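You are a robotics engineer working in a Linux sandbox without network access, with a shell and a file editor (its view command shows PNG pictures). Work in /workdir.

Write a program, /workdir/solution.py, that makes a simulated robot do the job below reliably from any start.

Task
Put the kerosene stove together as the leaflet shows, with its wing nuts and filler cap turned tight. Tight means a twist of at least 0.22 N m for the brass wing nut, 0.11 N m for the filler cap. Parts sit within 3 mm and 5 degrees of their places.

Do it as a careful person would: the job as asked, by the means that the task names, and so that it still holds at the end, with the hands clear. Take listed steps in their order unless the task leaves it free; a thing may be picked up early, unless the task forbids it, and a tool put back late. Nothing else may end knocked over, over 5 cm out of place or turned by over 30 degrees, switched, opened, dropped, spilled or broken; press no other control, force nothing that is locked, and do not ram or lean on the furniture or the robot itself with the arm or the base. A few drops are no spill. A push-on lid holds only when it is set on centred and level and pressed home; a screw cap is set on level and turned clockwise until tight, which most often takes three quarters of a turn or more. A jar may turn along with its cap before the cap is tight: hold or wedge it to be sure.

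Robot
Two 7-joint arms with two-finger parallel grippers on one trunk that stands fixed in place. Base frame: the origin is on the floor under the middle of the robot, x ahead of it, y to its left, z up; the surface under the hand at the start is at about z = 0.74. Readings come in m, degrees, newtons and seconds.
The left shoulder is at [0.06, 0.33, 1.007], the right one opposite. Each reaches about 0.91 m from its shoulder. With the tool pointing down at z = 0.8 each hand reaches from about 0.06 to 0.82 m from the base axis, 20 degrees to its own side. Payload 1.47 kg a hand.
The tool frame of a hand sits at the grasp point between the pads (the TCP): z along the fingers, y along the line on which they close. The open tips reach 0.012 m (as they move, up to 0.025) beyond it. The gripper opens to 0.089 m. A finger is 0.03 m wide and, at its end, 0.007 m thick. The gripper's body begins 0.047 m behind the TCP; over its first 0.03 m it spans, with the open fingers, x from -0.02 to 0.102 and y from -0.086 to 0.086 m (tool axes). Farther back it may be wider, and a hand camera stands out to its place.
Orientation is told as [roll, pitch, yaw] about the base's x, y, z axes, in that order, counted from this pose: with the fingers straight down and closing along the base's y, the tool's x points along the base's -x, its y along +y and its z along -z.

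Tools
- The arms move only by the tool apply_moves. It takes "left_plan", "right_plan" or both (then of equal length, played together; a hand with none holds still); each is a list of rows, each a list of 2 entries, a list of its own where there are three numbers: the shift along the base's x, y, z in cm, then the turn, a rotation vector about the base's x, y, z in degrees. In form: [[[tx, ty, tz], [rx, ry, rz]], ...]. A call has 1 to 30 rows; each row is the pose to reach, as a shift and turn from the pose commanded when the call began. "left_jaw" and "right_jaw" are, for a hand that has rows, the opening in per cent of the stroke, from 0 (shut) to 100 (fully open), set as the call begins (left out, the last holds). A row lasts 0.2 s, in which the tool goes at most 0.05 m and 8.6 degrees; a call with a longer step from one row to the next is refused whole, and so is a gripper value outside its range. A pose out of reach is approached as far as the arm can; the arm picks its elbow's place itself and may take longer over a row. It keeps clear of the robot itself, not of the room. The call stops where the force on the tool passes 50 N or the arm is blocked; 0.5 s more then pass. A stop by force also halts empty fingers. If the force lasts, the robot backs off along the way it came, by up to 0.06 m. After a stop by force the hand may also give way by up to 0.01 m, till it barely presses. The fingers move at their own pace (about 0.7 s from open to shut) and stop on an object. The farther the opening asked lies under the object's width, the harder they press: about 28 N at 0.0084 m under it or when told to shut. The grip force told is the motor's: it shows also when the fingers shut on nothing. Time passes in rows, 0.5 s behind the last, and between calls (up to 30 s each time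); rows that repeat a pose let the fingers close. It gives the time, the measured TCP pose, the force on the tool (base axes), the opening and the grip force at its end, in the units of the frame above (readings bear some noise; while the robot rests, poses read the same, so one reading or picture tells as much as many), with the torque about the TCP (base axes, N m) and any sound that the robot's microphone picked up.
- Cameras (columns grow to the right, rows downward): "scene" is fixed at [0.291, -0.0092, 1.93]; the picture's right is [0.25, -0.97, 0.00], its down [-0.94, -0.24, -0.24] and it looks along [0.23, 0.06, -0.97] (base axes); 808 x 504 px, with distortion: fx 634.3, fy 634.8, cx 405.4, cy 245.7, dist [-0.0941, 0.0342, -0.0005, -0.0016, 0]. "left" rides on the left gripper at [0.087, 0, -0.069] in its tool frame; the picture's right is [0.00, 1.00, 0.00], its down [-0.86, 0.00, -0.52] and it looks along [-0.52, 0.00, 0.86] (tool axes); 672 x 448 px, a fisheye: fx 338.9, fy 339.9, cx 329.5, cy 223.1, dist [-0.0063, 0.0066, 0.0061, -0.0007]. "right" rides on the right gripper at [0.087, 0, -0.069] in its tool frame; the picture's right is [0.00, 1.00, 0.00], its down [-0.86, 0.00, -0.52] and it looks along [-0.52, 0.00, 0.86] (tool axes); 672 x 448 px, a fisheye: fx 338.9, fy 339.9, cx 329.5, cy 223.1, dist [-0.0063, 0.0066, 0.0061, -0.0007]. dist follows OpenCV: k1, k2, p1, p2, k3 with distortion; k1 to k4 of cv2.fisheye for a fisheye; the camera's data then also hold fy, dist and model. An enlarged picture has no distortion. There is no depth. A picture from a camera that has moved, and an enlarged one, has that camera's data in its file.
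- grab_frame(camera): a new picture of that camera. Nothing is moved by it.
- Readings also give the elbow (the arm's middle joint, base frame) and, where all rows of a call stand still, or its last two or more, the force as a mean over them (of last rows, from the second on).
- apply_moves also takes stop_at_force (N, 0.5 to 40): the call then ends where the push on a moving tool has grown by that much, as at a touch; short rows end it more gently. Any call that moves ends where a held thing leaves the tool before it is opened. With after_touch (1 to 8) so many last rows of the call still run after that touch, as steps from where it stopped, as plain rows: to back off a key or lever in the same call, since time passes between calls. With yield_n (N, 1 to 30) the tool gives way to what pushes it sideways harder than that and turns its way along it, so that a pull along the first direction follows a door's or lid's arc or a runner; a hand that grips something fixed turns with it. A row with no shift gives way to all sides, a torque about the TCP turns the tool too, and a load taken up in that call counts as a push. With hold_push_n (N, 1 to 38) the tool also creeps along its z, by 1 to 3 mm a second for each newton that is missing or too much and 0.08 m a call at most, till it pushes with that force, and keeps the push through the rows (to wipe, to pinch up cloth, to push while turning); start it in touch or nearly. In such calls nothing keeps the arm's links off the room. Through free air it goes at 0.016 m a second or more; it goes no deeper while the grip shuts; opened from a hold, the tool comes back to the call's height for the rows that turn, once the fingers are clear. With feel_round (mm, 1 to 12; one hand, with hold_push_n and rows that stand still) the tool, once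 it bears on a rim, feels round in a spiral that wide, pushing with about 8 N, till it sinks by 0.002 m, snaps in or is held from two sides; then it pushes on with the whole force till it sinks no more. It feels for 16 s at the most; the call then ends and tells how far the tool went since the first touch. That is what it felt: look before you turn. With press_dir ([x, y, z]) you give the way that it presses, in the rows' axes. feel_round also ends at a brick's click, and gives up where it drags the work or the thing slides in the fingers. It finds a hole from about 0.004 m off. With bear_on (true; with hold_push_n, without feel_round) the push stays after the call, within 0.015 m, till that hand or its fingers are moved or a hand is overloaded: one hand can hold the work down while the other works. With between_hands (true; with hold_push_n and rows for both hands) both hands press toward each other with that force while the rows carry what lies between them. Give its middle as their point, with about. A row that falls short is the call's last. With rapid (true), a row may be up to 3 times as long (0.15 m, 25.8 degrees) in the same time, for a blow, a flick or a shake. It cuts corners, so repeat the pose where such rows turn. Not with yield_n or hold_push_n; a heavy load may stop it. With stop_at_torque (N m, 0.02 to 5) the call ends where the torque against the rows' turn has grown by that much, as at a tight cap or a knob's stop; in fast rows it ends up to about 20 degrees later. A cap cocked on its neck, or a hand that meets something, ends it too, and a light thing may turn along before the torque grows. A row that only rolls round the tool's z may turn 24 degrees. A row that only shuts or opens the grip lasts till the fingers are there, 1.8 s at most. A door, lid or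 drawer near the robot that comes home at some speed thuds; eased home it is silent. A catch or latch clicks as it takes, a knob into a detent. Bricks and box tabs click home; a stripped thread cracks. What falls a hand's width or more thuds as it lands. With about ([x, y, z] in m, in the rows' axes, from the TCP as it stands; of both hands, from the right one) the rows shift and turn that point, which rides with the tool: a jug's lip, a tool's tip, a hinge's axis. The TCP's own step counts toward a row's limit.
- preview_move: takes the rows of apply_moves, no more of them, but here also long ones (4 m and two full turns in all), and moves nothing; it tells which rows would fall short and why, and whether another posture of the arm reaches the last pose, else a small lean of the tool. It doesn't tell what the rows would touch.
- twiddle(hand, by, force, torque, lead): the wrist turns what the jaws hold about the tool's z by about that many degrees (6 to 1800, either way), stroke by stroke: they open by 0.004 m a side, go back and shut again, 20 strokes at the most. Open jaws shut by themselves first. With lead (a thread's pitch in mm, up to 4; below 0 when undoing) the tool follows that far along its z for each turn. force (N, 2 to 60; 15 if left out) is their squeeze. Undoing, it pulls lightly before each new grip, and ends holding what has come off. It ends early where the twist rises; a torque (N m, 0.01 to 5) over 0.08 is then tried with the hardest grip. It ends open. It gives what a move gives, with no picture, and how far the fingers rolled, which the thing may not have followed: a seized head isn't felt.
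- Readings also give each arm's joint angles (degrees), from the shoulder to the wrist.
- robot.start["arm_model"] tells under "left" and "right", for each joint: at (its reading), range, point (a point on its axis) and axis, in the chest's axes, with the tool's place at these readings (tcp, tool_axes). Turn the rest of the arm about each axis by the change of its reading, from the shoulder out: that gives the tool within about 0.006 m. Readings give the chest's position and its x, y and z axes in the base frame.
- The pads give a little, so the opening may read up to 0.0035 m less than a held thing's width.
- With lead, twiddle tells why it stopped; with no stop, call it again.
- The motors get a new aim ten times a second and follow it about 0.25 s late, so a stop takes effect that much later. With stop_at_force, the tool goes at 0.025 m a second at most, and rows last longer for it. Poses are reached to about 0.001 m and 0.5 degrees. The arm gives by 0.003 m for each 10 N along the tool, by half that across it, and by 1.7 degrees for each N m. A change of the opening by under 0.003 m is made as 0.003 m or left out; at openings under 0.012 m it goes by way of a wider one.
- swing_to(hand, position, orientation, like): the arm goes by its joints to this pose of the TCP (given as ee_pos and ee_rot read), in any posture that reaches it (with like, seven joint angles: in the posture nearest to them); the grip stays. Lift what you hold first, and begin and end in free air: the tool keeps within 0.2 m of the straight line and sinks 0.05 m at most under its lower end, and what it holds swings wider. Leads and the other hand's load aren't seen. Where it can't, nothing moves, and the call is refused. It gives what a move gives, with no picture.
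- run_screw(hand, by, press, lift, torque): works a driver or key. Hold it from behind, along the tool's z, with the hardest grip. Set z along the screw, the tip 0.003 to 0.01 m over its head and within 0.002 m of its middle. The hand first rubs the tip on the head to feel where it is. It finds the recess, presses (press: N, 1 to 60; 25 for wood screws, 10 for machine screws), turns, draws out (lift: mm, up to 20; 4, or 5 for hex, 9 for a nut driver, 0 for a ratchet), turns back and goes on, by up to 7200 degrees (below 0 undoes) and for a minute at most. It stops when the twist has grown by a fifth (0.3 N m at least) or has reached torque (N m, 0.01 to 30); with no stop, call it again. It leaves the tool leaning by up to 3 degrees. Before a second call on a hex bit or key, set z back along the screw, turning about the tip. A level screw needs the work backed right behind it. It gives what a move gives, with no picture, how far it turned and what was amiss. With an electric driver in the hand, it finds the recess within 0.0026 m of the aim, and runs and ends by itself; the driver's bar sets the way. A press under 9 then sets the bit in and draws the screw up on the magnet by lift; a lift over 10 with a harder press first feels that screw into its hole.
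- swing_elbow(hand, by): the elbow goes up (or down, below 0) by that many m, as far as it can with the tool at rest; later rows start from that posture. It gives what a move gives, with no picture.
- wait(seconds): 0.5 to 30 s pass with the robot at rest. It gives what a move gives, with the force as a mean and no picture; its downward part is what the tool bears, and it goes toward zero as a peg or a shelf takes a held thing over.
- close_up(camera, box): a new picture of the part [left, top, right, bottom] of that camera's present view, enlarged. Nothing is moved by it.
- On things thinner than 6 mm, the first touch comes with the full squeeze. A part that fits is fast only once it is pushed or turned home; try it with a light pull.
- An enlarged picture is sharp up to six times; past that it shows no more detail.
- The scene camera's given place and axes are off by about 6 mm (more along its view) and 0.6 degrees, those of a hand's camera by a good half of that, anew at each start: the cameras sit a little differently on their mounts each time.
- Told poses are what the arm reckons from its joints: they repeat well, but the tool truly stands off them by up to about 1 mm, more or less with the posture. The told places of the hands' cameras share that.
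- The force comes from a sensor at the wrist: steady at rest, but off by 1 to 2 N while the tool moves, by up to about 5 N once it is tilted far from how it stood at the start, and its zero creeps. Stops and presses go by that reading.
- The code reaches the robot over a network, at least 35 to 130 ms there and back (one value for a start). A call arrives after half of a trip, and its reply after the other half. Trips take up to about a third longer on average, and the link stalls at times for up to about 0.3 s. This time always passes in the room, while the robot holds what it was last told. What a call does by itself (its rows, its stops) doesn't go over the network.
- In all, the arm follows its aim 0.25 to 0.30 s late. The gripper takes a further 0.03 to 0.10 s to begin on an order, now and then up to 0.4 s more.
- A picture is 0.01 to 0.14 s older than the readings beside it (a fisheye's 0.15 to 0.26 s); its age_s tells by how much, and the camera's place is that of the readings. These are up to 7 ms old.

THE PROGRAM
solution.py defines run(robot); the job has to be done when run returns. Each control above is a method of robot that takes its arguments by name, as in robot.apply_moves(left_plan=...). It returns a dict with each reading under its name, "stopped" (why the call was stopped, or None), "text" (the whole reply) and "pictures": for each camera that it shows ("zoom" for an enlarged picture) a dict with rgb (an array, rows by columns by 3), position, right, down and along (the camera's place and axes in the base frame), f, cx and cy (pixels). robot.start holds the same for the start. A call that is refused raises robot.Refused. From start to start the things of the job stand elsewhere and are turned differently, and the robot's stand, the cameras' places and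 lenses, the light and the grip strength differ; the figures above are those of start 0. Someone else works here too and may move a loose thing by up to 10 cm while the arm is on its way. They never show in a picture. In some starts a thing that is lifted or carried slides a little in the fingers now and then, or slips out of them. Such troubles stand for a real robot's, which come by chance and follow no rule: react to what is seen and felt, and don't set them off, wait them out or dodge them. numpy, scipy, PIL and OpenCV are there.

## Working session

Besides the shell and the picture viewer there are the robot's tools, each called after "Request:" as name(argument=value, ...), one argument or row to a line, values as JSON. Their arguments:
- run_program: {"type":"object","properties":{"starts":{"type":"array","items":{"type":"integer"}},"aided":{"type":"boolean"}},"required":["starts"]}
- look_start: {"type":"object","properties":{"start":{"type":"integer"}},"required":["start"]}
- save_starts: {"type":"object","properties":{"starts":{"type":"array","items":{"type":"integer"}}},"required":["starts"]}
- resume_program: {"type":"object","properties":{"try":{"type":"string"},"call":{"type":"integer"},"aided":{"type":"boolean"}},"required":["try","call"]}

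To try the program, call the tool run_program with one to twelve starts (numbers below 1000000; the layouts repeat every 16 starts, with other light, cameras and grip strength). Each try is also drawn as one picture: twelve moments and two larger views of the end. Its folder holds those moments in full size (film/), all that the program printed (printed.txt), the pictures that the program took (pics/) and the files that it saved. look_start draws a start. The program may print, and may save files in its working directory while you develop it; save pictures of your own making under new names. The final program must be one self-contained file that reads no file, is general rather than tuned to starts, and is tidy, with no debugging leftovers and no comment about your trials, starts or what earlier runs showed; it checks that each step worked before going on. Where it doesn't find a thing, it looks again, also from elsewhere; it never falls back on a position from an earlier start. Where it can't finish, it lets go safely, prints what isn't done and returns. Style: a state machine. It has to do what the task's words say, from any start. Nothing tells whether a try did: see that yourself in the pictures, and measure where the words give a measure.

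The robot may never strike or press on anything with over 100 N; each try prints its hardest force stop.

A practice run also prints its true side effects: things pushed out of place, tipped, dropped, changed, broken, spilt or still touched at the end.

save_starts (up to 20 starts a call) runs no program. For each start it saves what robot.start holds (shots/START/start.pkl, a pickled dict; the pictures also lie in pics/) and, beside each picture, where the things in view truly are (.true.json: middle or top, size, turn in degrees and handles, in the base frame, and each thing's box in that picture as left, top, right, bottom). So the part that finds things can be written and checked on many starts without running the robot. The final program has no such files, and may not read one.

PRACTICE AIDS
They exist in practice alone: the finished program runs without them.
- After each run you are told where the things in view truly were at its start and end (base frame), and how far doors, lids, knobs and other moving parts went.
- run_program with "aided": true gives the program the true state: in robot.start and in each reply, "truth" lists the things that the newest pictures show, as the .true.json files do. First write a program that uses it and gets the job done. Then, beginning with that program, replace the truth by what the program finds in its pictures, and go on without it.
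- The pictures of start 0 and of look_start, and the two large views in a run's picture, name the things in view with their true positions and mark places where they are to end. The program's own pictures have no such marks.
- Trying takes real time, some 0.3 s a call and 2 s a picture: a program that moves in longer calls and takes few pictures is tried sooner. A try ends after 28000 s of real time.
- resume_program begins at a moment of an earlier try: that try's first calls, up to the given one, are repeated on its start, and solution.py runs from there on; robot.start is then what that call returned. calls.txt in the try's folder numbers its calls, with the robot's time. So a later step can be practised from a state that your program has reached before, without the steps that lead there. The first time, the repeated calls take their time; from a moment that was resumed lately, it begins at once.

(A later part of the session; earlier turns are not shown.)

```bash
cd /workdir; sed -n 1,270p src/g_task.py
```

```text
# ----------------------------------------------------------------------------------------------- the job

WORKSPACE = ((0.16, -0.62), (0.92, 0.74))
STATIONS = (((20, 0.42, 20), (15, 0.62, 35), (-25, 0.62, 35), (-45, 0.44, 20), (-10, 0.40, 15)),
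            ((35, 0.36, 5), (30, 0.60, 25), (-5, 0.68, 30), (-42, 0.62, 25), (-30, 0.34, 5)))
PARTS = {"tank": 1, "plate": 1, "pan ring": 1, "chimney": 1, "wide sleeve": 1, "narrow sleeve": 1, "spreader": 1,
         "rack": 1, "cap": 1, "dipstick": 1, "nut": 3}
FOUND = 0.2
PECKS = 1.4 * MM * np.array([(0, 0), (1, 0), (-1, 0), (0, 1), (0, -1), (2, 0), (-2, 0)])
PATIENCE = 8


class State(Enum):
    SURVEY = "survey"
    SEEK = "seek"
    PLAN = "plan"
    FETCH = "fetch"
    PICK = "pick"
    SLIDE = "slide"
    AIM = "aim"
    INSERT = "insert"
    RELEASE = "release"
    CHECK = "check"
    TIGHTEN = "tighten"
    RECOVER = "recover"
    FINISH = "finish"
    END = "end"


class Builder:
    """The state machine. Each state is a method that gives the next state or raises Trouble."""

    def __init__(self, robot):
        self.link = Link(robot)
        self.arms = [Arm(self.link, side) for side in ("left", "right")]
        self.bench = Bench(self.arms)
        self.planner = Planner(self.bench)
        self.seats = list(LEAFLET)
        self.placed = None
        self.turned = 0.0
        self.errand = None
        self.last_seen = None
        self.setbacks = 0
        self.misses = 0

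    def run(self, state=State.SURVEY):
        while state is not State.END:
            try:
                state = getattr(self, state.value)()
            except Trouble as trouble:
                print(f"Setback: {trouble}.")
                self.setbacks += 1
                if state in (State.FETCH, State.PICK, State.AIM, State.INSERT):
                    self.planner.failures.append(self.errand)
                state = State.RECOVER if self.setbacks < PATIENCE + 3 else State.FINISH

    # Looking

    def survey(self):
        """Looks over the table with both hands, sets their cameras right on the tank and finds the parts."""
        for arm in self.arms[::-1]:
            arm.rise(max(0.0, 1.12 - arm.aim[2, 3]))
        for arm in sorted(self.arms, key=lambda arm: -arm.outward * arm.aim[1, 3]):
            arm.swing(arm.rest_pose)
        views = {arm: self.scan(arm) for arm in self.arms}
        found = search("tank", sum(views.values(), []), [], WORKSPACE)
        if not found or found[0][0] < FOUND:
            raise Trouble("the tank isn't to be seen")
        self.bench.things = [found[0][1]]
        for arm in self.arms[::-1]:
            self.calibrate(arm, views[arm])
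        self.discover(sum(views.values(), []), WORKSPACE)
        self.bench.stake_out(footprint(*self.bench.things))
        return State.SEEK

    def scan(self, arm):
        views = []
        for heading, radius, pitch in STATIONS[self.setbacks % 2]:
            self.bench.travel(arm, arm.round_shoulder(heading, radius, 1.10, pitch), STROKE)
            views.append(arm.look())
        if arm.white is None:
            arm.white = table_colour(views)
        for view in views:
            view.white = arm.white
        return views

    def calibrate(self, arm, views):
        """Finds how the hand's camera sits on its mount from views of the tank from several sides."""
        tank = self.bench.tank
        poses, leans = self.bench.viewpoints(arm, tank.middle, (0.26, 0.32))
        poses = poses[(leans < 52) & (poses[:, 2, 3] > HEADROOM)]
        close = []
        if len(poses):
            turns = Rotation.from_matrix(poses[:, :3, :3])
            spins = arm.joints(poses)[0][:, 6]
            chosen = [int(np.argmin(spins))]
            for _ in range(3):
                chosen.append(int(np.argmax(np.min([(turns * turns[index].inv()).magnitude() for index in chosen], 0))))
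            for index in sorted(set(chosen), key=lambda index: spins[index]):
                self.bench.travel(arm, poses[index])
                close.append(arm.look(tank.edges))
        pose, mount, match = fit_mount(tank, close + clearest(views, tank.middle + (0, 0, 0.01), []), [], arm.mount)
        if match.share < SEEN:
            raise Trouble(f"the {arm.side} camera doesn't show the tank clearly")
        tank.pose, arm.mount = pose, mount
        for view in views:
            view.pose = view.told @ mount

    def missing(self):
        return [kind for kind, count in PARTS.items() if len(self.bench.all(kind)) < count]

    def discover(self, views, window, outline=None):
        """Adds the missing parts that the views show within the window, and not far off the outline."""
        for kind in self.missing():
            for score, thing in search(kind, views, self.bench.things, window, PARTS[kind] - len(self.bench.all(kind))):
                if score >= FOUND and (outline is None or outside(outline, thing.position) < 0.15):
                    self.bench.things.append(thing)

    def take_stock(self, rack):
        """Looks at the rack from near by, and notes the wicks in it."""
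        for wick in self.bench.contents(rack):
            self.bench.forget(wick)
        views = []
        for arm, pose in self.outlooks(rack.position):
            self.bench.travel(arm, pose, STROKE)
            views.append(arm.look(np.vstack([rack.edges, rack.edges + (0, 0, 0.04)])))
        rack.pose = fit_on_table(rack, views, self.bench.others(rack), COARSE)[0]
        self.discover(views, around(rack.position, 0.17), self.bench.outline)
        for wick in wicks_in(rack, views, self.bench.things):
            self.bench.things.append(wick)
            self.bench.holders[wick] = rack

    def seek(self):
        """Looks for missing parts: round the place where one was last seen, then over the whole table."""
        place, self.last_seen = self.last_seen, None
        if place is not None:
            views = []
            for arm, pose in self.outlooks(np.r_[place[:2], TABLE]):
                self.bench.travel(arm, pose, STROKE)
                views.append(arm.look())
            self.discover(views, around(place, 0.2), self.bench.outline)
        if self.missing():
            self.discover([view for arm in self.arms for view in self.scan(arm)], WORKSPACE, self.bench.outline)
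        if len(self.bench.all("wick")) < len(WICK_TUBES):
            for rack in self.bench.all("rack"):
                self.take_stock(rack)
        return State.PLAN

    def outlooks(self, point, distances=(0.32, 0.4)):
        """Three poses of the nearer hand that show the point from above and from different sides."""
        arm = min(self.arms, key=lambda arm: length(arm.shoulder - point))
        poses, leans = self.bench.viewpoints(arm, point, distances)
        blockers = [thing for thing in self.bench.things if thing.distance(point[None])[0] > MM]
        leans = leans + 30 * hidden(point, (poses @ CAMERA)[:, :3, 3], blockers)
        poses = poses[leans < max(35, leans.min(initial=90) + 10)]
        eyes, chosen = (poses @ CAMERA)[:, :3, 3], []
        for _ in range(min(3, len(poses))):
            apart = np.min([length(eyes - eyes[index]) for index in chosen] or [-length(eyes - point)], 0)
            chosen.append(int(np.argmax(apart)))
        return [(arm, poses[index]) for index in chosen]

    def locate(self, thing, view):
        """Where the view shows a thing, which may have been moved with all that is on it; or None."""
        parts = self.bench.contents(thing)
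        whole, others = thing.joined(parts), self.bench.others(thing, *parts)
        pose, match = fit(whole, [view], others, reaches=COARSE)
        if match.share < SEEN and thing.kind == "tank":
            pose, match = search_stove(whole, [thing, *parts], view, others)
        if match.share >= SEEN:
            return pose
        for score, found in search(thing.kind, [view], others, around(thing.position, 0.13)):
            if score >= FOUND + 0.1:
                turn = bearing(found.pose[:3, 0]) - bearing(thing.pose[:3, 0])
                return found.pose @ frame(yaw=wrap(turn, thing.shape.period or 360) - turn)
        return None

    def review(self, view, point):
        """Checks the things round the point against the view; tells whether one of them stands elsewhere."""
        moved = False
        for thing in self.bench.others(*self.bench.holders):
            if length(thing.position[:2] - point[:2]) < 0.12 + thing.shape.radius and view.inside(view.project(thing.middle)):
                pose = self.locate(thing, view)
                if pose is not None and length(thing.at(pose).middle - thing.middle) > 6 * MM:
                    print(f"The {thing.kind} stands elsewhere now.")
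                    self.bench.put(thing, pose)
                    moved = True
        return moved

    def lose(self, thing):
        self.last_seen = thing.position
        self.bench.forget(thing)

    # Moving parts

    def plan(self):
        if not self.seats or self.setbacks >= PATIENCE:
            return State.FINISH
        if self.placed:
            return State.TIGHTEN
        if not self.bench.loose(self.seats[0].kind):
            print(f"Looking again for the {self.seats[0].kind}.")
            self.setbacks += 1
            return State.SEEK
        self.errand = self.planner.next_errand(self.seats[0])
        if self.errand.seat is not ON_THE_TABLE:
            self.errand.goal = inverse(self.bench.tank.pose) @ self.errand.goal
        self.misses = 0
        return State.FETCH

    @property
    def target(self):
        """Where the errand's part is to go; a seat goes along with the tank."""
        return self.errand.goal if self.errand.seat is ON_THE_TABLE else self.bench.tank.pose @ self.errand.goal

    def fetch(self):
        """Takes the hand over the part and looks where it really is."""
        thing, arm, grip = self.errand.thing, self.errand.arm, self.errand.grip
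        self.bench.travel(arm, shifted(thing.pose @ grip.pose, z=LIFT), grip.opening)
        if self.review(arm.look(), thing.position):
            return State.PLAN
        pose, match = find_near(thing, [arm.look(thing.edges)], self.bench.others(thing))
        if match.share < SEEN:
            self.lose(thing)
            raise Trouble(f"the {thing.kind} isn't where it was")
        shift, turn = step_between(thing.pose, pose)
        self.bench.put(thing, pose)
        return State.PICK if length(shift) < 6 * MM and length(turn) < 12 else State.PLAN

    def pick(self):
        thing, arm, grip = self.errand.thing, self.errand.arm, self.errand.grip
        goal = thing.pose @ grip.pose
        arm.line_up(shifted(goal, z=LIFT))
        arm.touch(shifted(goal, z=-5 * MM if thing.kind == "plate" else 0))
        if arm.aim[2, 3] > goal[2, 3] + 2.5 * MM:
            raise Trouble(f"the hand met something on its way down to the {thing.kind}")
        arm.set_jaws(0)
        held = inverse(arm.pose) @ thing.pose
        held[1, 3] = inverse(grip.pose)[1, 3]
        arm.load = Load(thing, held, grip)
        if not arm.holding:
            arm.load = None
            raise Trouble(f"the fingers didn't close on the {thing.kind}")
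        if thing.kind in SLID:
            return State.SLIDE
        stopped = arm.follow([shifted(arm.aim, z=LIFT * share) for share in (0.05, 0.15, 0.3, 0.5, 0.75, 1, 1)])
        if stopped or not arm.holding:
            if not arm.holding:
                arm.load = None
            raise Trouble(f"the {thing.kind} didn't come up with the hand")
        self.bench.holders.pop(thing, None)
        return State.AIM

    def slide(self):
        """Draws the tank or the rack along the table."""
        thing, arm = self.errand.thing, self.errand.arm
        load, arm.load = arm.load, None
        shift = self.target[:2, 3] - thing.position[:2]
        stopped = arm.go(shifted(arm.aim, *shift), step=5 * MM, stop_at_force=25)
        self.bench.put(thing, frame((*(arm.pose @ load.pose)[:2, 3] - thing.position[:2], 0)) @ thing.pose)
        arm.set_jaws(load.grip.opening)
        arm.rise(LIFT)
        pose, match = find_near(thing, [arm.look(thing.edges)], self.bench.others(thing))
        if match.share >= SEEN:
            self.bench.put(thing, pose)
        if stopped:
            raise Trouble(f"the {thing.kind} wouldn't slide ({stopped})")
        return State.PLAN
```

```bash
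cd /workdir; sed -n 271,520p src/g_task.py
```

```text
    def aim(self):
        """Carries the part over its place, and looks how it sits in the fingers and where the tank stands."""
        thing, arm, seat = self.errand.thing, self.errand.arm, self.errand.seat
        clear = max(seat.hover, 236 - seat.level) if seat is not ON_THE_TABLE else seat.hover
        heights = np.linspace(clear, seat.hover, 8) * MM
        above = [shifted(self.target @ inverse(arm.load.pose), z=height) for height in heights]
        self.bench.travel(arm, next((pose for pose in above if arm.room(pose) > 2), above[-1]))
        thing.pose = arm.pose @ arm.load.pose
        if seat is not ON_THE_TABLE:
            self.look_at_stove(arm.look())
            self.bench.move(arm, shifted(self.target @ inverse(arm.load.pose), z=seat.hover * MM))
        thing.pose = arm.pose @ arm.load.pose
        mouth = thing.at(shifted(self.target, z=seat.entry * MM)).edges
        view = arm.look(np.vstack([thing.edges, mouth]))
        self.look_at_load(arm, view)
        if seat is not ON_THE_TABLE:
            self.look_at_guide(seat, view)
        return State.INSERT

    def look_at_load(self, arm, view):
        """Notes how the part sits in the fingers: as it was taken unless the view shows that it has slid."""
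        thing, others = arm.load.thing, self.bench.others(arm.load.thing)
        pads = arm.pose @ frame((0, 0, fingertip(arm.opening) - 6 * MM))
        pose, match = fit(thing, [view], others, (0.7 * MM, 0.5 * MM, 0.5 * MM, 1.5, 1.5, 1), pads)
        shift, turn = step_between(thing.pose, pose)
        if match.share < CLEAR + 0.1 or length(shift) > 2.5 * MM or length(turn) > 3:
            starts = [pads @ frame((x * MM, 0, z * MM), pitch=pitch) @ inverse(pads) @ thing.pose
                      for x, z in ((0, 0), (0, 5), (-4, 0), (4, 0)) for pitch in (0, -8, 8, -16, 16)]
            slid, better = best_fit(thing, starts, [view], others, (2 * MM, 0.5 * MM, 3 * MM, 2, 8, 2), pads, COARSE)
            if better.share > match.share + 0.1:
                pose, match = slid, better
        if match.share < SEEN or not arm.holding:
            raise Trouble(f"the {thing.kind} isn't to be seen in the fingers")
        thing.pose, arm.load.pose = pose, inverse(arm.pose) @ pose

    def look_at_stove(self, view):
        """Notes where the tank stands; it is trouble if that is far from where it stood."""
        tank = self.bench.tank
        pose = self.locate(tank, view)
        if pose is None:
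            raise Trouble("the tank isn't to be seen")
        shift, turn = step_between(tank.pose, pose)
        self.bench.put(tank, pose)
        if length(shift) > 15 * MM or length(turn) > 8:
            raise Trouble("the tank was moved")

    def look_at_guide(self, seat, view):
        """Notes more exactly where the stove stands, by that part of it which guides the next one."""
        tank, guide = self.bench.tank, self.bench.all(seat.guide)[0]
        pose, match = fit(guide, [view], self.bench.others(guide), (2 * MM, 2 * MM, 0.1 * MM, 0.03, 0.03, 0.1))
        if match.share >= SEEN:
            self.bench.put(tank, shifted(tank.pose, *pose[:2, 3] - guide.position[:2]))

    def insert(self):
        """Lowers the part by feel; where it lands on a rim, tries again a little to the side."""
        thing, arm, seat = self.errand.thing, self.errand.arm, self.errand.seat
        home = self.target @ inverse(arm.load.pose)
        if self.planner.effort(arm, shifted(home, z=seat.rest)[None], arm.opening, 0, [])[0] == np.inf:
            raise Trouble(f"the {thing.kind} sits so askew that the hand can't set it right")
        for peck in carry(frame(yaw=arm.yaw), np.c_[PECKS, 0 * PECKS[:, 0]]):
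            arm.line_up(shifted(home, *peck[:2], (seat.entry + 6) * MM))
            touched = arm.touch(shifted(home, *peck[:2], (-3 if seat.drop is None else seat.drop) * MM))
            if not arm.holding:
                raise Trouble(f"the {thing.kind} slipped out of the fingers")
            if not touched or arm.pose[2, 3] - home[2, 3] < seat.inside * MM:
                return State.RELEASE
            arm.go(shifted(arm.aim, z=home[2, 3] + (seat.entry + 6) * MM - arm.aim[2, 3]), step=0.015)
        raise Trouble(f"the {thing.kind} doesn't go into its place")

    def release(self):
        thing, arm, seat = self.errand.thing, self.errand.arm, self.errand.seat
        arm.set_jaws(arm.load.grip.release)
        arm.load = None
        thing.pose = shifted(self.target, z=seat.thread.slack * MM if seat.thread else 0)
        arm.rise(min(0.06, seat.hover * MM - seat.rest))
        if seat is ON_THE_TABLE:
            return State.PLAN
        self.bench.holders[thing] = self.bench.tank
        return State.CHECK

    def check(self):
        """Looks whether the part sits in its place, from other sides too if the first view leaves a doubt."""
        thing, arm, seat = self.errand.thing, self.errand.arm, self.errand.seat
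        view = arm.look(thing.edges)
        self.look_at_guide(seat, view)
        seated = self.shows_seated(view, thing, seat)
        for arm, pose in [] if seated else self.outlooks(thing.top, (0.22, 0.28, 0.34)):
            if not seated:
                self.bench.travel(arm, pose, STROKE)
                self.look_at_stove(arm.look())
                seated = self.shows_seated(arm.look(thing.edges), thing, seat)
        if not seated:
            self.lose(thing)
            raise Trouble(f"the {thing.kind} doesn't sit in its place")
        if seat.thread:
            self.placed, self.turned = thing, 0.0
        else:
            self.tick_off()
        return State.PLAN

    def shows_seated(self, view, thing, seat):
        spread = (0.7 * MM, 0.7 * MM, 3 * MM, 1.5, 1.5, 5)
        pose, match = fit(thing, [view], self.bench.others(thing), spread, reaches=COARSE)
        shift = thing.at(pose).middle - thing.middle
        return (match.share >= 0.55 and match.count >= 12 and length(shift[:2]) < 3 * MM
                and abs(shift[2]) < (8 if seat.thread else 3) * MM)

    def tick_off(self):
        print(f"Done: {self.seats.pop(0).kind}.")
        self.placed, self.setbacks = None, 0

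    # Screwing

    def tighten(self):
        """Screws the cap or a nut down stroke by stroke until the wrist feels that it is tight."""
        thing, seat, tank = self.placed, self.seats[0], self.bench.tank
        thread = seat.thread
        tips = thread.tips * MM + fingertip(8 * MM if thread.winged else 2 * thing.shape.radius)

        def tool(yaw, rise=0.0):
            return tool_pose(thing.position + (0, 0, tips + rise), yaw=yaw)

        def first_yaw():
            return high - (high - bearing(thing.pose[:3, 0])) % 180 if thread.winged else high

        arm, high, low = self.planner.turning_room(thing, tool(0, 2 * MM)[:3, 3], thread)
        self.bench.travel(arm, tool(first_yaw(), 0.03), thread.wide * MM)
        self.look_at_screw(arm, thing, seat)
        clearing = 2.5 * MM if thread.winged else 0
        self.bench.move(arm, tool(first_yaw(), 0.025))
        if arm.touch(tool(first_yaw(), clearing)):
            raise Trouble(f"the hand met something on its way down to the {thing.kind}")
        home, zero = (tank.pose @ seat.pose())[2, 3], arm.reading("wrist_torque")[2]
        for stroke in itertools.count():
            start, left = first_yaw(), thread.angle - self.turned
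            if left < -1080:
                raise Trouble(f"the {thing.kind} turns without getting tight")
            arm.set_jaws(thread.shut * MM)
            if thread.winged and (stroke % 4 == 0 or left < 360):
                arm.touch(tool(start, -6 * MM), 3)
                thing.pose = shifted(thing.pose, z=arm.pose[2, 3] - tool(start, -0.7 * MM)[2, 3])
            tight, angle = self.screw_in(arm, tool(start, 0 if thread.winged else -0.5 * MM), min(start - low, 190),
                                         left - 360, zero, thread.torque)
            arm.set_jaws(thread.wide * MM)
            sunk = min(thread.pitch * MM * angle / 360, max(0.0, thing.position[2] - home))
            thing.pose = frame(thing.position - (0, 0, sunk), yaw=start - angle + 9)
            self.turned += max(angle, 30)
            if tight:
                break
            if arm.roll(tool(start - angle, clearing), start - angle - first_yaw(), 22):
                raise Trouble(f"the hand was stopped while turning back over the {thing.kind}")
        arm.rise(0.04)
        if thing.position[2] > home + 3 * MM:
            raise Trouble(f"the {thing.kind} jams before it is down")
        self.tick_off()
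        return State.PLAN

    def look_at_screw(self, arm, thing, seat):
        """Notes where the stove stands, and how the cap or nut is turned on it."""
        if self.setbacks:
            self.look_at_stove(arm.look())
        view = arm.look(np.vstack([thing.edges + 0.02, thing.edges - 0.02]))
        self.look_at_guide(seat, view)
        if thing.shape.period:
            poses = thing.pose @ frame(yaw=np.arange(0, thing.shape.period, 15))
            spread = (0.5 * MM, 0.5 * MM, 1.5 * MM, 0.5, 0.5, 10)
            pose, match = best_fit(thing, poses, [view], self.bench.others(thing), spread)
            if match.share >= SEEN:
                thing.pose = frame(thing.position, yaw=bearing(pose[:3, 0]))

    @staticmethod
    def screw_in(arm, start, limit, free, zero, torque):
        """Turns clockwise up to the limit: fast through the free angle, then slowly, and in steps once the twist grows.

        Gives whether the twist got to the torque or stayed near it for long, and the angle turned.
        """
        angle, wary, firm = 0.0, 0, 0
        while angle < limit - 1:
            if wary:
                step, pace, options = 1.6, 2, {}
            elif angle < free - 10:
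                step, pace, options = min(limit, free) - angle, 22, {"stop_at_torque": 0.15}
            else:
                step, pace, options = min(limit - angle, 56), 2, {"stop_at_torque": 0.12}
            stopped = arm.roll(start @ frame(yaw=angle), step, pace, **options)
            if length(arm.reading("ft_force")) > 25:
                raise Trouble("the hand is blocked while turning")
            angle += max(1, wrap(tool_angles(start)[2] - angle - step / 2 - arm.yaw) + step / 2) if stopped else step
            felt = arm.reading("wrist_torque")[2] - zero
            firm += felt > 0.7 * torque
            if felt >= torque or firm > 16:
                return True, angle
            wary = 6 if felt > 0.08 or (stopped and options) else max(0, wary - 1)
        return False, angle

    # Getting out of trouble

    def recover(self):
        """Takes the hands away from the work, and tries the errand again or puts the part down."""
        for arm in self.arms:
            if arm.load and not arm.holding:
                arm.load.thing.pose = arm.pose @ arm.load.pose
                self.lose(arm.load.thing)
                arm.load = None
            if not arm.load and not arm.is_at(arm.rest_pose):
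                arm.set_jaws(min(STROKE, arm.opening + 10 * MM))
            if arm.aim[2, 3] < HEADROOM + 0.1:
                arm.rise(0.06)
        if not self.bench.things:
            return State.SURVEY
        arm = next((arm for arm in self.arms if arm.load), None)
        if not arm:
            return State.SEEK if self.last_seen is not None else State.PLAN
        if arm.twisted:
            self.bench.park(arm)
        self.misses += 1
        if self.setbacks >= PATIENCE or (self.misses >= 2 and arm.load.thing.kind != "wick"):
            self.errand = self.planner.set_down(arm) or self.errand
        return State.AIM

    def finish(self):
        """Lets go of whatever is still held, takes the hands clear and tells what isn't done."""
        for arm in self.arms:
            try:
                if arm.load:
                    arm.touch(shifted(arm.aim, z=TABLE - arm.aim[2, 3]))
                    arm.set_jaws(arm.load.grip.release)
                    arm.load = None
                    arm.rise(LIFT)
                self.bench.park(arm)
            except Trouble as trouble:
                print(f"Setback: {trouble}.")
        left = ", ".join(seat.kind for seat in self.seats)
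        print(f"Not done: {left}." if left else "The stove is put together.")
        return State.END


def run(robot):
    Builder(robot).run()
```

```bash
cd /workdir; ls runs | tail -15; cat dev/seg.sh; cat dev/hooks.py; d=runs/031_start35; ls $d | head -30; grep -n -i "tank" $d/printed.txt | head -20
```

```text
028_start0
028_start5
030_start5
031_start33
031_start34
031_start35
031_start36
031_start38
031_start39
031_start40
031_start43
031_start44
031_start45
031_start46
031_start47
#!/bin/bash
# seg.sh dir from to [width]: log between call numbers
awk -v a=$2 -v b=$3 '/^#[0-9]+ /{n=substr($1,2)+0} n>=a&&n<=b' /workdir/runs/$1/log.txt | sed -E 's/ *\| q .*//; s/ +/ /g; s/-0\.0+([, ])/0\1/g; s/([ ,RFTdrs])0\.0+([, ])/\10\2/g' | grep -vE "${X:-^$}" | cut -c1-${4:-140}


# ---- development hooks
import pickle as _pk, time as _time, sys as _sys, os as _os, builtins as _bi, traceback as _tb
np.set_printoptions(precision=4,suppress=True,linewidth=170)
_log=open('log.txt','w',buffering=1); _n=[0]; _t0=_time.time(); _B=[None]
def log(*a): _bi.print(*a,file=_log)
def print(*a):
    log('>>',*a)
    if not a[0].startswith('Done'): _bi.print(f'#{_n[0]}',*a)
def mm(p): return (np.asarray(p)*1000).round(1)
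_call=Link.call
def _f(v,d=1,k=1): return ','.join(f'{x*k:.{d}f}' for x in v)
def _logged(self,control,**k):
    r=_call(self,control,**k); _n[0]+=1
    if control in('grab_frame','close_up'): return r
    side='left' if 'left_plan' in k or k.get('hand')=='left' else 'right' if 'right_plan' in k or k.get('hand')=='right' else getattr(self,'side','left'); self.side=side
    g=lambda n:r.get(f'{side}_{n}')
    opts=' '.join(f"{a.split('_')[-1]}={b:.3g}" if isinstance(b,float) else f"{a.split('_')[-1]}={b}" for a,b in k.items() if 'plan' not in a and a not in('like','position','orientation','hand'))
    st=(r['stopped'] or ''); st=st.split('): ')[-1][:26] if st else ''
    log(f"#{_n[0]} t{r['time']:.0f} {side[0]}{len(k.get(side+'_plan',[])) or control} {opts} P{_f(g('ee_pos'),1,1000)} R{_f(g('ee_rot'))} F{_f(g('ft_force'))} T{_f(g('wrist_torque'),2)} w{g('width')*1000:.1f}/{g('grip_force'):.0f} {st}",*[f'SOUND {v}' for a,v in r.items() if 'sound' in a],'| q',_f(g('joint angles'),0))
    return r
Link.call=_logged
def overlay(name,v,things,others=(),scale=1):
    im=cv2.resize(v.rgb,None,fx=scale,fy=scale,interpolation=cv2.INTER_CUBIC)
    for t in things:
        e=v.visible_edges(t,[o for o in others if o is not t])
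        for u in v.project(carry(t.pose,e[:,:3])): cv2.circle(im,tuple((((u+0.5)*scale-0.5)*16).round().astype(int).tolist()),12,(0,255,255),-1,cv2.LINE_AA,4)
    cv2.imwrite(f'o{_n[0]:04d}_{name.replace(" ","_")}.jpg',im[...,::-1])
class _P(_pk.Pickler):
    def persistent_id(s,o):
        if isinstance(o,type) and globals().get(o.__name__) is o and o.__module__==Link.__module__: return ('c',o.__name__)
        if isinstance(o,Shape):
            for k,v in SHAPES.items():
                if v is o: return ('s',k)
        if isinstance(o,Seat): return ('l',(LEAFLET+[ON_THE_TABLE]).index(o))
        if o is s.robot: return ('r',0)
        if isinstance(o,np.ndarray) and o.size>50000: return ('n',0)
class _U(_pk.Unpickler):
    def persistent_load(s,p): return globals()[p[1]] if p[0]=='c' else SHAPES[p[1]] if p[0]=='s' else (LEAFLET+[ON_THE_TABLE])[p[1]] if p[0]=='l' else None if p[0]=='n' else s.robot
def save(b,name):
    with open(f'{name}.pkl','wb') as f:
        p=_P(f); p.robot=b.link.robot; p.dump((b,_n[0]))
def restore(path,robot):
    u=_U(open('/workdir/runs/'+path+'.pkl','rb')); u.robot=robot
    b,_n[0]=u.load(); b.link.readings.update(robot.start); _B[0]=b
    for a in b.arms:
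        if length(a.aim[:3,3]-a.pose[:3,3])>0.003: log('REPLAY DIVERGED',desc(a.aim),desc(a.pose)); a.aim=a.pose
    return b
def desc(p): return f"[{_f(p[:3,3],1,1000)} | {_f(Rotation.from_matrix(p[:3,:3]).as_euler('xyz',degrees=True))}]"
Match.__repr__=lambda m:f'M({m.share:.2f},{m.count})'
def shot(a,name,half=0.045,z=0.02):
    v=a.look(carry(a.pose,np.array([[0,-half,z],[0,half,z]]))); cv2.imwrite(f's{_n[0]:04d}_{name}.jpg',v.rgb[...,::-1]); return v
def _state(name):
    f=getattr(Builder,name)
    def g(self):
        _B[0]=self; c=_time.process_time()
        if name=='plan': save(self,f'p{_n[0]:04d}')
        log('==',name,self.seats[0].kind if self.seats else '',f'real {_time.time()-_t0:.0f}')
        r=f(self); e=self.errand
        if name=='plan' and r is State.FETCH: log('  errand',e.thing.kind,e.arm.side,'seat' if e.seat is not ON_THE_TABLE else 'RELAY '+desc(e.goal),f'{e.effort:.1f}',_f(tool_angles(e.thing.pose@e.grip.pose),0),'->',_f(tool_angles(self.target@e.grip.pose),0),f'cpu {_time.process_time()-c:.0f}')
        return r
    setattr(Builder,name,g)
for _s in State:
    if _s is not State.END: _state(_s.value)
_depth=[0]; _solve=solve; _x=[None]
def solve(*a):
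    r=_solve(*a); _x[0]=r[0]; return r
def _traced(name):
    f=globals()[name]
    def g(thing,*a,**k):
        _depth[0]+=1
        try: r=f(thing,*a,**k)
        finally: _depth[0]-=1
        if not _depth[0]:
            who=_sys._getframe(1).f_code.co_name
            if who=='locate': who=_sys._getframe(2).f_code.co_name
            if name=='search': log('  search',who,thing,[(round(s,2),desc(t.pose)) for s,t in r])
            elif name=='fit_mount': log('  mount',desc(r[0]),desc(r[1]),r[2])
            elif name=='wicks_in': log('  wicks',[_f(w.position[:2],0,1000) for w in r])
            else:
                views=a[1] if name=='best_fit' else [a[1]] if name=='search_stove' else a[0]; d=step_between(thing.pose,r[0]); R=np.eye(3)
                if who=='look_at_load': R=views[0].hand.pose[:3,:3]
                log(f'  {name} {who} {thing.kind} {r[1]} d{_f(d[0]@R,1,1000)} r{_f(d[1]@R)} s{_x[0][6]*100:.1f}')
                if who!='review' or r[1].share<SEEN: overlay(f'{who}_{thing.kind}',views[0],[thing.at(r[0])],[o for o in _B[0].bench.things if o is not thing and not(thing.kind==o.kind and thing.kind in SLID) and not(thing.shape is not SHAPES[thing.kind] and o in _B[0].bench.holders)])
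        return r
    globals()[name]=g
for _s in ('fit','best_fit','fit_on_table','find_near','search_stove','search','fit_mount','wicks_in'): _traced(_s)
calls.txt
film
film.png
kept
log.txt
o0049_take_stock_rack.jpg
o0054_fetch_cap.jpg
o0060_look_at_load_cap.jpg
o0067_fetch_nut.jpg
o0073_look_at_load_nut.jpg
o0080_fetch_nut.jpg
o0086_look_at_load_nut.jpg
o0095_fetch_tank.jpg
o0103_fetch_tank.jpg
o0110_slide_tank.jpg
o0115_fetch_tank.jpg
o0123_fetch_tank.jpg
o0130_slide_tank.jpg
o0134_review_tank.jpg
o0137_fetch_tank.jpg
o0144_slide_tank.jpg
p0049.pkl
p0064.pkl
p0077.pkl
p0090.pkl
p0100.pkl
p0112.pkl
p0120.pkl
p0132.pkl
p0134.pkl
1:#98 Setback: the fingers didn't close on the tank.
2:#110 Setback: the tank wouldn't slide (stopped in row 3 (left hand): the held thing left the tool; the commanded pose is now the measured one).
3:#118 Setback: the fingers didn't close on the tank.
4:#130 Setback: the tank wouldn't slide (stopped in row 3 (left hand): the held thing left the tool; the commanded pose is now the measured one).
5:#134 The tank stands elsewhere now.
6:#144 Setback: the tank wouldn't slide (stopped in row 3 (left hand): the held thing left the tool; the commanded pose is now the measured one).
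7:#146 Setback: the tank is out of reach and can't be drawn nearer.
8:#148 Setback: the tank is out of reach and can't be drawn nearer.
9:#150 Setback: the tank is out of reach and can't be drawn nearer.
```

```bash
cd /workdir; dev/seg.sh 031_start35 90 132 170; cat dev/mont.py | head -30
```

```text
#90 t184 r5 P679.6,-161.1,830.2 R-0.1,10.2,90.2 F0.4,0.1,-0.9 T-0.03,0.06,-0.01 w22.8/0
== plan wick real 215
 errand tank left RELAY [605.1,160.9,739.8 | 0,0.0,-90.0] 2.3 -0,10,165 -> -0,10,165 cpu 0
== fetch wick real 215
#91 t188 r20 P347.1,-446.5,1159.7 R0.1,0,158.0 F-0.2,-0.3,-0.6 T0.05,-0.02,0 w22.8/0
#92 t191 rswing_to P348.1,-446.3,1159.5 R-0.2,-0.1,158.1 F-0.5,-0.3,-0.6 T0.04,-0.07,0 w22.8/0
#93 t195 l18 jaw=53.9 P726.0,150.7,962.5 R0,9.9,165.0 F0.1,0.2,-0.2 T-0.05,-0.01,0 w47.6/0
 fit review tank M(0.81,946) d0.3,-0.2,-0.2 r0,0,0.1 s-1.3
 find_near fetch tank M(0.91,1051) d0.1,-0.4,0.1 r-0.1,0,0 s0.6
== pick wick real 227
#96 t196 l1 P726.2,150.8,964.3 R0,10.0,165.0 F0,0.1,0 T-0.03,-0.01,0 w48.1/0
#97 t201 l19 force=4 P726.4,149.7,869.2 R0,10.0,164.9 F-0.1,0,0.4 T-0.01,-0.02,0 w48.1/0
#98 t203 l1 jaw=0 P727.5,151.9,876.0 R-0.1,9.7,165.2 F0.2,0.4,0.2 T-0.07,0.01,0 w0.0/21 the held thing left the to
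>> Setback: the fingers didn't close on the tank.
== recover wick real 234
#99 t204 l1 jaw=11.2 P727.7,151.9,877.0 R0,9.8,165.2 F0.3,0,1.2 T-0.03,0.02,0 w9.9/0
#100 t205 l4 P727.4,151.5,936.5 R-0.1,9.8,165.2 F0.1,0.2,0.1 T-0.04,0.01,0 w9.9/0
== plan wick real 236
 errand tank left RELAY [605.2,160.5,739.9 | 0,-0.1,-90.0] 2.8 -0,-10,30 -> -0,-10,30 cpu 0
== fetch wick real 237
#101 t210 l20 jaw=53.9 P726.7,150.9,964.3 R-0.2,-9.8,30.1 F0,0.3,0.1 T-0.06,-0.01,0 w48.1/0
 fit review tank M(0.87,984) d-1.1,-0.3,-0.1 r0,0.1,0.1 s-0.5
 find_near fetch tank M(0.91,1069) d-0.2,0.6,0 r0,0.0,0.2 s-0.1
== pick wick real 243
#104 t211 l1 P726.7,151.3,964.5 R-0.2,-9.8,30.2 F0.3,0.2,0.2 T-0.04,0.03,0.01 w48.1/0
#105 t216 l19 force=4 P726.5,151.9,869.3 R-0.1,-9.8,30.2 F0.1,0.2,0.4 T-0.05,0.01,0 w48.1/0
#106 t217 l1 jaw=0 P726.0,151.6,873.4 R-0.1,-9.7,30.1 F-5.0,1.7,5.9 T-0.01,0.26,-0.02 w37.3/25
== slide wick real 249
#107 t218 l25 force=25 P721.0,153.5,876.4 R-0.3,-10.3,30.2 F0.6,0.3,-0.1 T-0.06,0.07,0.01 w0.0/19 the held thing left the to
#108 t220 l1 jaw=53.9 P721.0,153.7,877.3 R-0.3,-10.3,30.2 F0.5,0.2,0.3 T-0.05,0.07,0.01 w47.6/0
#109 t222 l6 P720.7,153.0,972.3 R-0.4,-10.4,30.3 F0.3,0.6,0 T-0.10,0.04,0 w47.6/0
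 find_near slide tank M(0.91,1070) d4.1,-1.4,0 r0,0.0,0 s0.3
>> Setback: the tank wouldn't slide (stopped in row 3 (left hand): the held thing left the tool; the commanded pose is now the measured one).
== recover wick real 254
#111 t223 l1 jaw=64.7 P720.7,153.0,971.9 R-0.3,-10.3,30.3 F0.6,0.4,-0.1 T-0.07,0.08,0 w57.5/0
#112 t224 l4 P720.6,153.6,1031.8 R-0.3,-10.3,30.3 F0.4,0.2,0 T-0.04,0.05,0.01 w57.5/0
== plan wick real 255
 errand tank left RELAY [605.7,161.6,739.9 | 0,0.0,-89.8] 2.8 -0,-10,30 -> -0,-10,30 cpu 0
== fetch wick real 256
#113 t226 l3 jaw=53.9 P726.6,152.3,964.1 R-0.1,-9.9,30.2 F0.4,0.3,0.2 T-0.07,0.04,0.01 w47.6/0
 fit review tank M(0.86,964) d-1.8,-1.6,-0.1 r0,0.1,0 s-0.6
 find_near fetch tank M(0.91,1070) d-1.1,-1.0,0 r0,0.0,0 s-0.2
== pick wick real 259
#116 t227 l1 P725.7,150.9,964.2 R-0.1,-9.9,30.2 F0.4,0.3,0.1 T-0.06,0.04,0.01 w47.6/0
#117 t231 l19 force=4 P726.1,151.5,868.5 R-0.1,-9.9,30.2 F0.5,0.4,0.3 T-0.08,0.07,0 w47.6/0
#118 t233 l1 jaw=0 P726.5,152.6,876.2 R-0.1,-9.8,30.1 F-0.2,0.7,1.5 T-0.08,0.12,0 w0.0/19 the held thing left the to
>> Setback: the fingers didn't close on the tank.
== recover wick real 265
#119 t234 l1 jaw=11.2 P726.3,152.6,876.9 R-0.1,-9.9,30.1 F0.6,-0.4,1.5 T-0.07,0.06,0.01 w9.7/0
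#120 t235 l4 P726.7,152.8,936.1 R-0.1,-9.9,30.1 F0.5,0.2,-0.1 T-0.03,0.06,0.01 w9.9/0
== plan wick real 268
 errand tank left RELAY [604.6,160.6,739.9 | 0,0,-89.8] 3.3 -0,10,165 -> -0,10,165 cpu 0
== fetch wick real 268
#121 t240 l19 jaw=53.9 P726.5,150.1,963.5 R0.1,9.6,165.3 F0.4,0.3,0 T-0.06,0.05,0.01 w48.1/0
 fit review tank M(0.87,1009) d0.9,-0.8,0 r0,0,-0.2 s-0.1
 find_near fetch tank M(0.92,1071) d0.7,-0.5,0 r-0.1,0,-0.1 s-0.2
== pick wick real 273
#124 t241 l1 P727.7,149.6,963.6 R0.1,9.6,165.3 F0.1,0.5,-0.2 T-0.09,-0.01,0.01 w48.1/0
#125 t246 l19 force=4 P727.0,149.9,868.5 R0.1,9.5,165.2 F0.4,0.1,0.1 T-0.04,0.05,0 w48.1/0
#126 t247 l1 jaw=0 P726.8,150.0,873.2 R0,9.8,165.0 F-2.6,1.2,5.2 T-0.01,0.17,-0.04 w37.5/24
== slide wick real 278
#127 t249 l25 force=25 P716.9,150.9,876.2 R0.1,10.4,165.1 F0.2,0.5,0.1 T-0.10,0.02,-0.02 w0.0/20 the held thing left the to
#128 t250 l1 jaw=53.9 P717.0,151.1,876.0 R0.1,10.4,165.1 F0.2,0.3,0.1 T-0.06,0.02,0 w47.6/0
#129 t252 l6 P717.2,150.4,970.7 R0.1,10.4,165.0 F0.6,0.6,0.1 T-0.11,0.08,-0.01 w47.6/0
 find_near slide tank M(0.29,332) d-2.4,3.7,-0.1 r0,0,6.8 s-0.2
>> Setback: the tank wouldn't slide (stopped in row 3 (left hand): the held thing left the tool; the commanded pose is now the measured one).
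== recover wick real 284
#131 t253 l1 jaw=64.7 P717.2,150.6,970.8 R0.1,10.4,165.1 F0.5,0.6,-0.1 T-0.12,0.06,-0.01 w57.5/0
#132 t255 l4 P717.1,150.8,1030.9 R0.1,10.4,165.1 F0.4,0.1,-0.1 T-0.04,0.04,0 w57.5/0
== plan wick real 286
 errand tank left RELAY [606.8,160.7,739.9 | 0,0,-89.9] 2.3 -0,0,45 -> -0,0,45 cpu 0
== fetch wick real 286
import sys, numpy as np
from PIL import Image, ImageDraw
def mont(files,out,cols=3,w=None):
    ims=[Image.open(f).convert('RGB') if isinstance(f,str) else Image.fromarray(f) for f in files]
    if w: ims=[i.resize((w,int(i.height*w/i.width)),Image.LANCZOS) for i in ims]
    W=max(i.width for i in ims);H=max(i.height for i in ims)
    rows=(len(ims)+cols-1)//cols
    o=Image.new('RGB',(W*min(cols,len(ims)),H*rows))
    for k,i in enumerate(ims):
        if isinstance(files[k],str): ImageDraw.Draw(i).text((3,3),files[k].split('/')[-1],fill=(255,255,0))
        o.paste(i,((k%cols)*W,(k//cols)*H))
    o.save(out)
if __name__=='__main__':
    mont(sys.argv[4:],sys.argv[1],int(sys.argv[2]),int(sys.argv[3]))
```

View /workdir/runs/031_start35/o0103_fetch_tank.jpg

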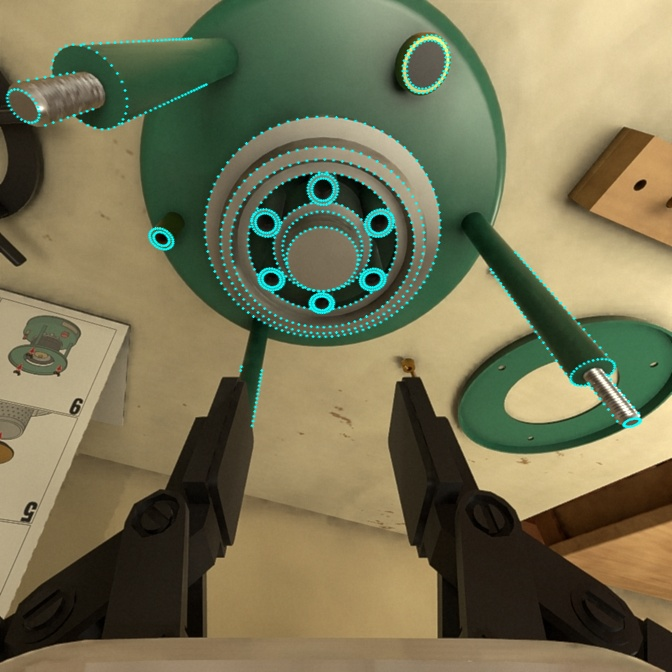

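```bash
cd /workdir; for s in 33 36 40 44 38; do echo "--- $s"; grep -n -A9 "== pick plate" runs/031_start$s/log.txt | sed -E 's/ *\| q .*//; s/ +/ /g' | grep -E "jaw=0|force=4|[lr]7 |Setback|[lr][12][0-9] " | cut -c1-135 | head -24; done; grep -h "look_at_load plate" runs/031*/log.txt runs/02*/log.txt | head -20
```

```text
--- 33
520-#360 t650 l20 force=4 P639.1,284.4,761.3 R-1.5,0.1,73.9 F-0.2,-0.4,1.5 T-0.01,-0.03,0.02 w64.4/0 the force on the tool chan
521-#361 t651 l1 jaw=0 P638.9,285.0,762.4 R-1.2,0.0,74.0 F-2.4,0.8,5.5 T-0.18,0.21,0.03 w57.7/27
522-#362 t653 l7 P638.7,284.7,856.7 R-1.7,0.0,74.0 F-0.3,0.0,-2.1 T-0.05,-0.27,0.02 w57.7/28
524-#363 t656 l17 P606.6,155.3,1033.2 R-1.4,0.0,60.1 F0.0,0.0,0.7 T0.02,0.02,0.02 w0.0/22 the held thing left the to
525->> Setback: the left hand was stopped on its way (stopped in row 9 (left hand): the held thing left the tool; the commanded pose is
556-#398 t715 l20 force=4 P627.2,171.0,761.2 R-1.6,-0.2,61.4 F-0.1,0.1,1.6 T-0.02,0.01,0.03 w64.7/1 the force on the tool chan
557-#399 t717 l1 jaw=0 P627.1,171.3,762.8 R-1.3,-0.2,61.6 F-0.4,-0.1,3.4 T0.10,-0.07,0.12 w57.7/27
558-#400 t719 l7 P627.2,170.6,857.1 R-1.7,0.0,61.4 F0.4,-0.4,1.1 T0.07,0.06,0.03 w3.2/4 the held thing left the to
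559->> Setback: the plate didn't come up with the hand.
571-#407 t734 l20 force=4 P626.2,179.1,761.1 R1.4,0.0,-113.4 F-0.4,0.3,1.3 T-0.02,-0.01,0.03 w64.4/0 the force on the tool chan
572-#408 t736 l1 jaw=0 P626.1,178.8,762.2 R1.1,-0.2,-113.1 F-0.4,-0.3,2.2 T-0.03,-0.11,0.08 w59.2/27
573-#409 t737 l7 P625.2,179.4,802.7 R1.7,0.1,-113.3 F-0.3,0.3,0.5 T-0.03,-0.02,0.02 w0.0/22 the held thing left the to
574->> Setback: the plate didn't come up with the hand.
594-#420 t758 r20 force=4 P452.6,195.6,760.8 R1.3,-0.1,105.4 F0.2,0.9,1.3 T-0.03,0.03,0.01 w64.7/0 the force on the tool chan
595-#421 t760 r1 jaw=0 P452.6,195.4,761.9 R1.0,0.1,105.6 F0.8,1.2,3.1 T0.02,-0.27,0.01 w59.2/28
596-#422 t761 r7 P452.0,195.1,808.2 R1.3,-0.3,105.4 F0.5,0.3,0.2 T-0.06,0.10,-0.02 w0.0/23 the held thing left the to
597->> Setback: the plate didn't come up with the hand.
615-#431 t777 r20 force=4 P461.2,194.7,761.1 R-1.4,0.0,-74.6 F0.0,0.2,0.8 T-0.08,0.06,-0.03 w65.3/0 the force on the tool chan
616-#432 t779 r1 jaw=0 P460.8,195.0,762.1 R-1.2,-0.1,-74.5 F-0.2,0.7,2.0 T0.01,-0.20,-0.02 w59.2/27
617-#433 t780 r7 P460.7,193.9,793.4 R-1.5,0.0,-74.5 F0.7,0.4,0.0 T-0.08,0.13,-0.03 w0.0/22 the held thing left the to
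618->> Setback: the plate didn't come up with the hand.
632-#442 t804 l20 force=4 P624.4,167.5,761.3 R-1.7,0.1,54.4 F-0.6,0.4,1.5 T0.01,-0.01,0.03 w65.3/1 the force on the tool chan
633-#443 t806 l1 jaw=0 P624.6,167.3,762.5 R-1.5,0.1,54.3 F-1.3,0.7,4.7 T0.09,0.29,-0.02 w59.2/27
634-#444 t808 l7 P624.5,167.9,856.3 R-2.0,0.0,54.4 F0.0,1.0,-1.3 T-0.08,-0.17,-0.10 w58.9/27
--- 36
477-#316 t574 r19 force=4 P332.1,98.7,769.0 R-0.1,-10.0,-23.7 F-0.1,0.0,-0.3 T0.00,-0.04,0.00 w25.9/0
478-#317 t575 r1 jaw=0 P332.1,98.6,768.9 R-0.1,-10.0,-23.7 F-0.1,-0.1,-0.2 T0.01,-0.03,0.00 w14.4/28
479-#318 t577 r7 P331.9,98.3,863.8 R-0.1,-10.0,-23.7 F-0.1,0.0,-0.8 T0.01,-0.05,0.00 w14.4/28
481-#319 t581 r19 P298.0,-101.2,863.3 R-0.1,-10.0,-149.3 F-0.1,0.6,-0.3 T-0.08,-0.04,0.01 w14.4/28
498-#330 t604 l20 force=4 P657.9,304.4,760.8 R-1.6,0.0,57.6 F0.5,0.0,1.4 T-0.01,0.07,-0.01 w65.3/0 the force on the tool chan
499-#331 t605 l1 jaw=0 P657.5,304.2,761.9 R-1.4,0.1,57.4 F1.3,0.5,2.0 T0.11,-0.03,-0.12 w59.2/28
500-#332 t607 l7 P657.8,304.4,856.1 R-1.8,0.0,57.5 F0.4,0.0,0.2 T0.01,0.02,-0.01 w0.0/10 the held thing left the to
501->> Setback: the plate didn't come up with the hand.
520-#341 t623 l20 force=4 P632.9,284.5,763.7 R1.4,-0.1,-134.7 F0.7,0.0,1.4 T0.04,0.07,-0.01 w64.6/0 the force on the tool chan
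521-#342 t624 l1 jaw=0 P634.3,286.1,767.9 R1.4,0.2,-134.6 F0.2,0.6,7.2 T0.21,0.14,0.14 w5.1/27
522->> Setback: the fingers didn't close on the plate.
541-#351 t640 l20 force=4 P626.5,323.5,760.8 R-1.2,0.0,62.0 F0.2,0.1,1.0 T0.02,0.07,-0.01 w65.3/0 the force on the tool chan
542-#352 t642 l1 jaw=0 P626.9,323.7,762.1 R-1.1,0.0,62.4 F-0.7,0.0,3.3 T-0.03,-0.15,-0.05 w57.6/28
543-#353 t644 l7 P626.3,323.5,855.5 R-1.5,-0.2,62.4 F0.6,-0.1,-2.7 T-0.10,-0.14,-0.02 w57.6/28
545-#354 t650 l29 P420.3,61.4,1032.4 R-1.5,-0.2,-102.5 F0.4,-0.2,-2.4 T0.06,0.30,-0.02 w57.6/27
--- 40
490-#323 t597 l19 force=4 P338.3,-23.3,769.1 R-0.1,-0.2,9.4 F0.1,-0.9,0.1 T0.15,0.03,-0.02 w44.0/0
491-#324 t599 l1 jaw=0 P338.3,-23.2,769.2 R-0.1,-0.2,9.4 F0.0,-0.6,0.1 T0.12,0.01,-0.02 w33.6/27
492-#325 t601 l7 P338.2,-23.2,864.6 R-0.1,-0.2,9.4 F-0.2,-0.9,-0.4 T0.16,-0.03,-0.02 w33.6/27
510-#336 t621 l20 force=4 P705.2,393.5,761.0 R-1.3,0.2,105.4 F0.2,-1.4,1.0 T0.21,0.02,-0.01 w65.3/0 the force on the tool chan
511-#337 t622 l1 jaw=0 P705.0,393.5,762.2 R-1.0,0.5,105.6 F1.0,-0.8,1.9 T0.12,0.09,-0.01 w59.2/26
512-#338 t624 l7 P705.4,393.5,855.5 R-1.6,0.2,105.4 F-0.3,-1.2,-2.4 T0.26,-0.28,-0.03 w58.9/26
514-#339 t626 l16 P701.6,374.4,1030.8 R-1.5,0.2,107.1 F-0.3,-0.2,0.1 T0.07,-0.04,-0.03 w0.0/17 the held thing left the to
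515->> Setback: the left hand was stopped on its way (stopped in row 6 (left hand): the held thing left the tool; the commanded pose is
532-#352 t652 l20 force=4 P686.2,407.4,761.1 R-1.3,0.1,104.5 F-0.1,-0.7,0.9 T0.13,-0.05,-0.02 w64.3/0 the force on the tool chan
533-#353 t653 l1 jaw=0 P685.9,406.9,762.1 R-1.2,0.0,104.5 F-0.5,-0.9,1.6 T0.05,-0.11,-0.01 w59.2/26
534-#354 t656 l7 P686.7,407.1,855.8 R-1.8,0.1,104.5 F0.0,-1.1,-3.1 T0.25,-0.24,-0.03 w59.2/27
536-#355 t660 l16 P568.7,76.5,996.0 R-1.3,0.0,135.3 F-0.3,-0.8,-2.8 T0.32,-0.22,-0.01 w58.9/26
--- 44
540-#374 t613 r19 force=4 P383.7,209.3,769.0 R0.0,0.1,-18.5 F-0.1,0.1,0.1 T-0.03,-0.01,0.00 w43.5/0
541-#375 t615 r1 jaw=0 P383.7,209.4,769.3 R0.0,0.1,-18.5 F-0.1,-0.2,0.2 T-0.01,-0.01,-0.01 w33.6/28
542-#376 t616 r7 P384.3,209.3,864.5 R0.1,0.2,-18.5 F-0.2,-0.1,-0.4 T0.00,-0.02,-0.02 w33.6/28
544-#377 t622 r27 P359.7,-0.8,864.3 R0.2,0.3,149.6 F-0.3,0.0,0.1 T-0.01,-0.03,-0.02 w33.6/27
561-#388 t644 l20 force=4 P672.2,504.7,760.1 R-1.2,0.1,93.1 F0.1,0.3,1.5 T-0.02,0.00,-0.01 w64.4/0 the force on the tool chan
562-#389 t646 l1 jaw=0 P671.7,504.7,761.5 R-1.1,0.1,93.1 F-1.0,-0.3,2.9 T-0.01,-0.03,-0.01 w57.5/28
563-#390 t648 l7 P671.7,504.7,855.7 R-1.5,0.2,93.1 F0.1,-0.1,-1.8 T0.00,-0.25,-0.01 w57.5/28
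--- 38
  fit look_at_load plate M(0.78,248) d-0.1,0.4,-0.5 r-0.1,-0.1,0.3 s0.0
  best_fit look_at_load plate M(0.78,248) d0.0,0.4,-0.6 r-0.1,-0.1,0.3 s0.1
  fit look_at_load plate M(0.84,271) d-0.8,0.4,-0.4 r0.1,-0.3,0.3 s0.0
  fit look_at_load plate M(0.75,240) d-0.8,0.5,0.9 r0.2,-1.2,0.2 s-0.3
  best_fit look_at_load plate M(0.80,256) d-0.8,0.6,1.1 r0.6,-1.1,0.3 s0.1
  fit look_at_load plate M(0.77,242) d-0.4,-0.2,0.3 r0.1,-0.2,-0.1 s-0.0
  best_fit look_at_load plate M(0.77,242) d-0.5,-0.1,0.3 r0.1,-0.2,-0.1 s-0.1
  fit look_at_load plate M(0.75,232) d0.2,-0.2,-0.0 r0.2,-0.2,-0.1 s-0.1
```

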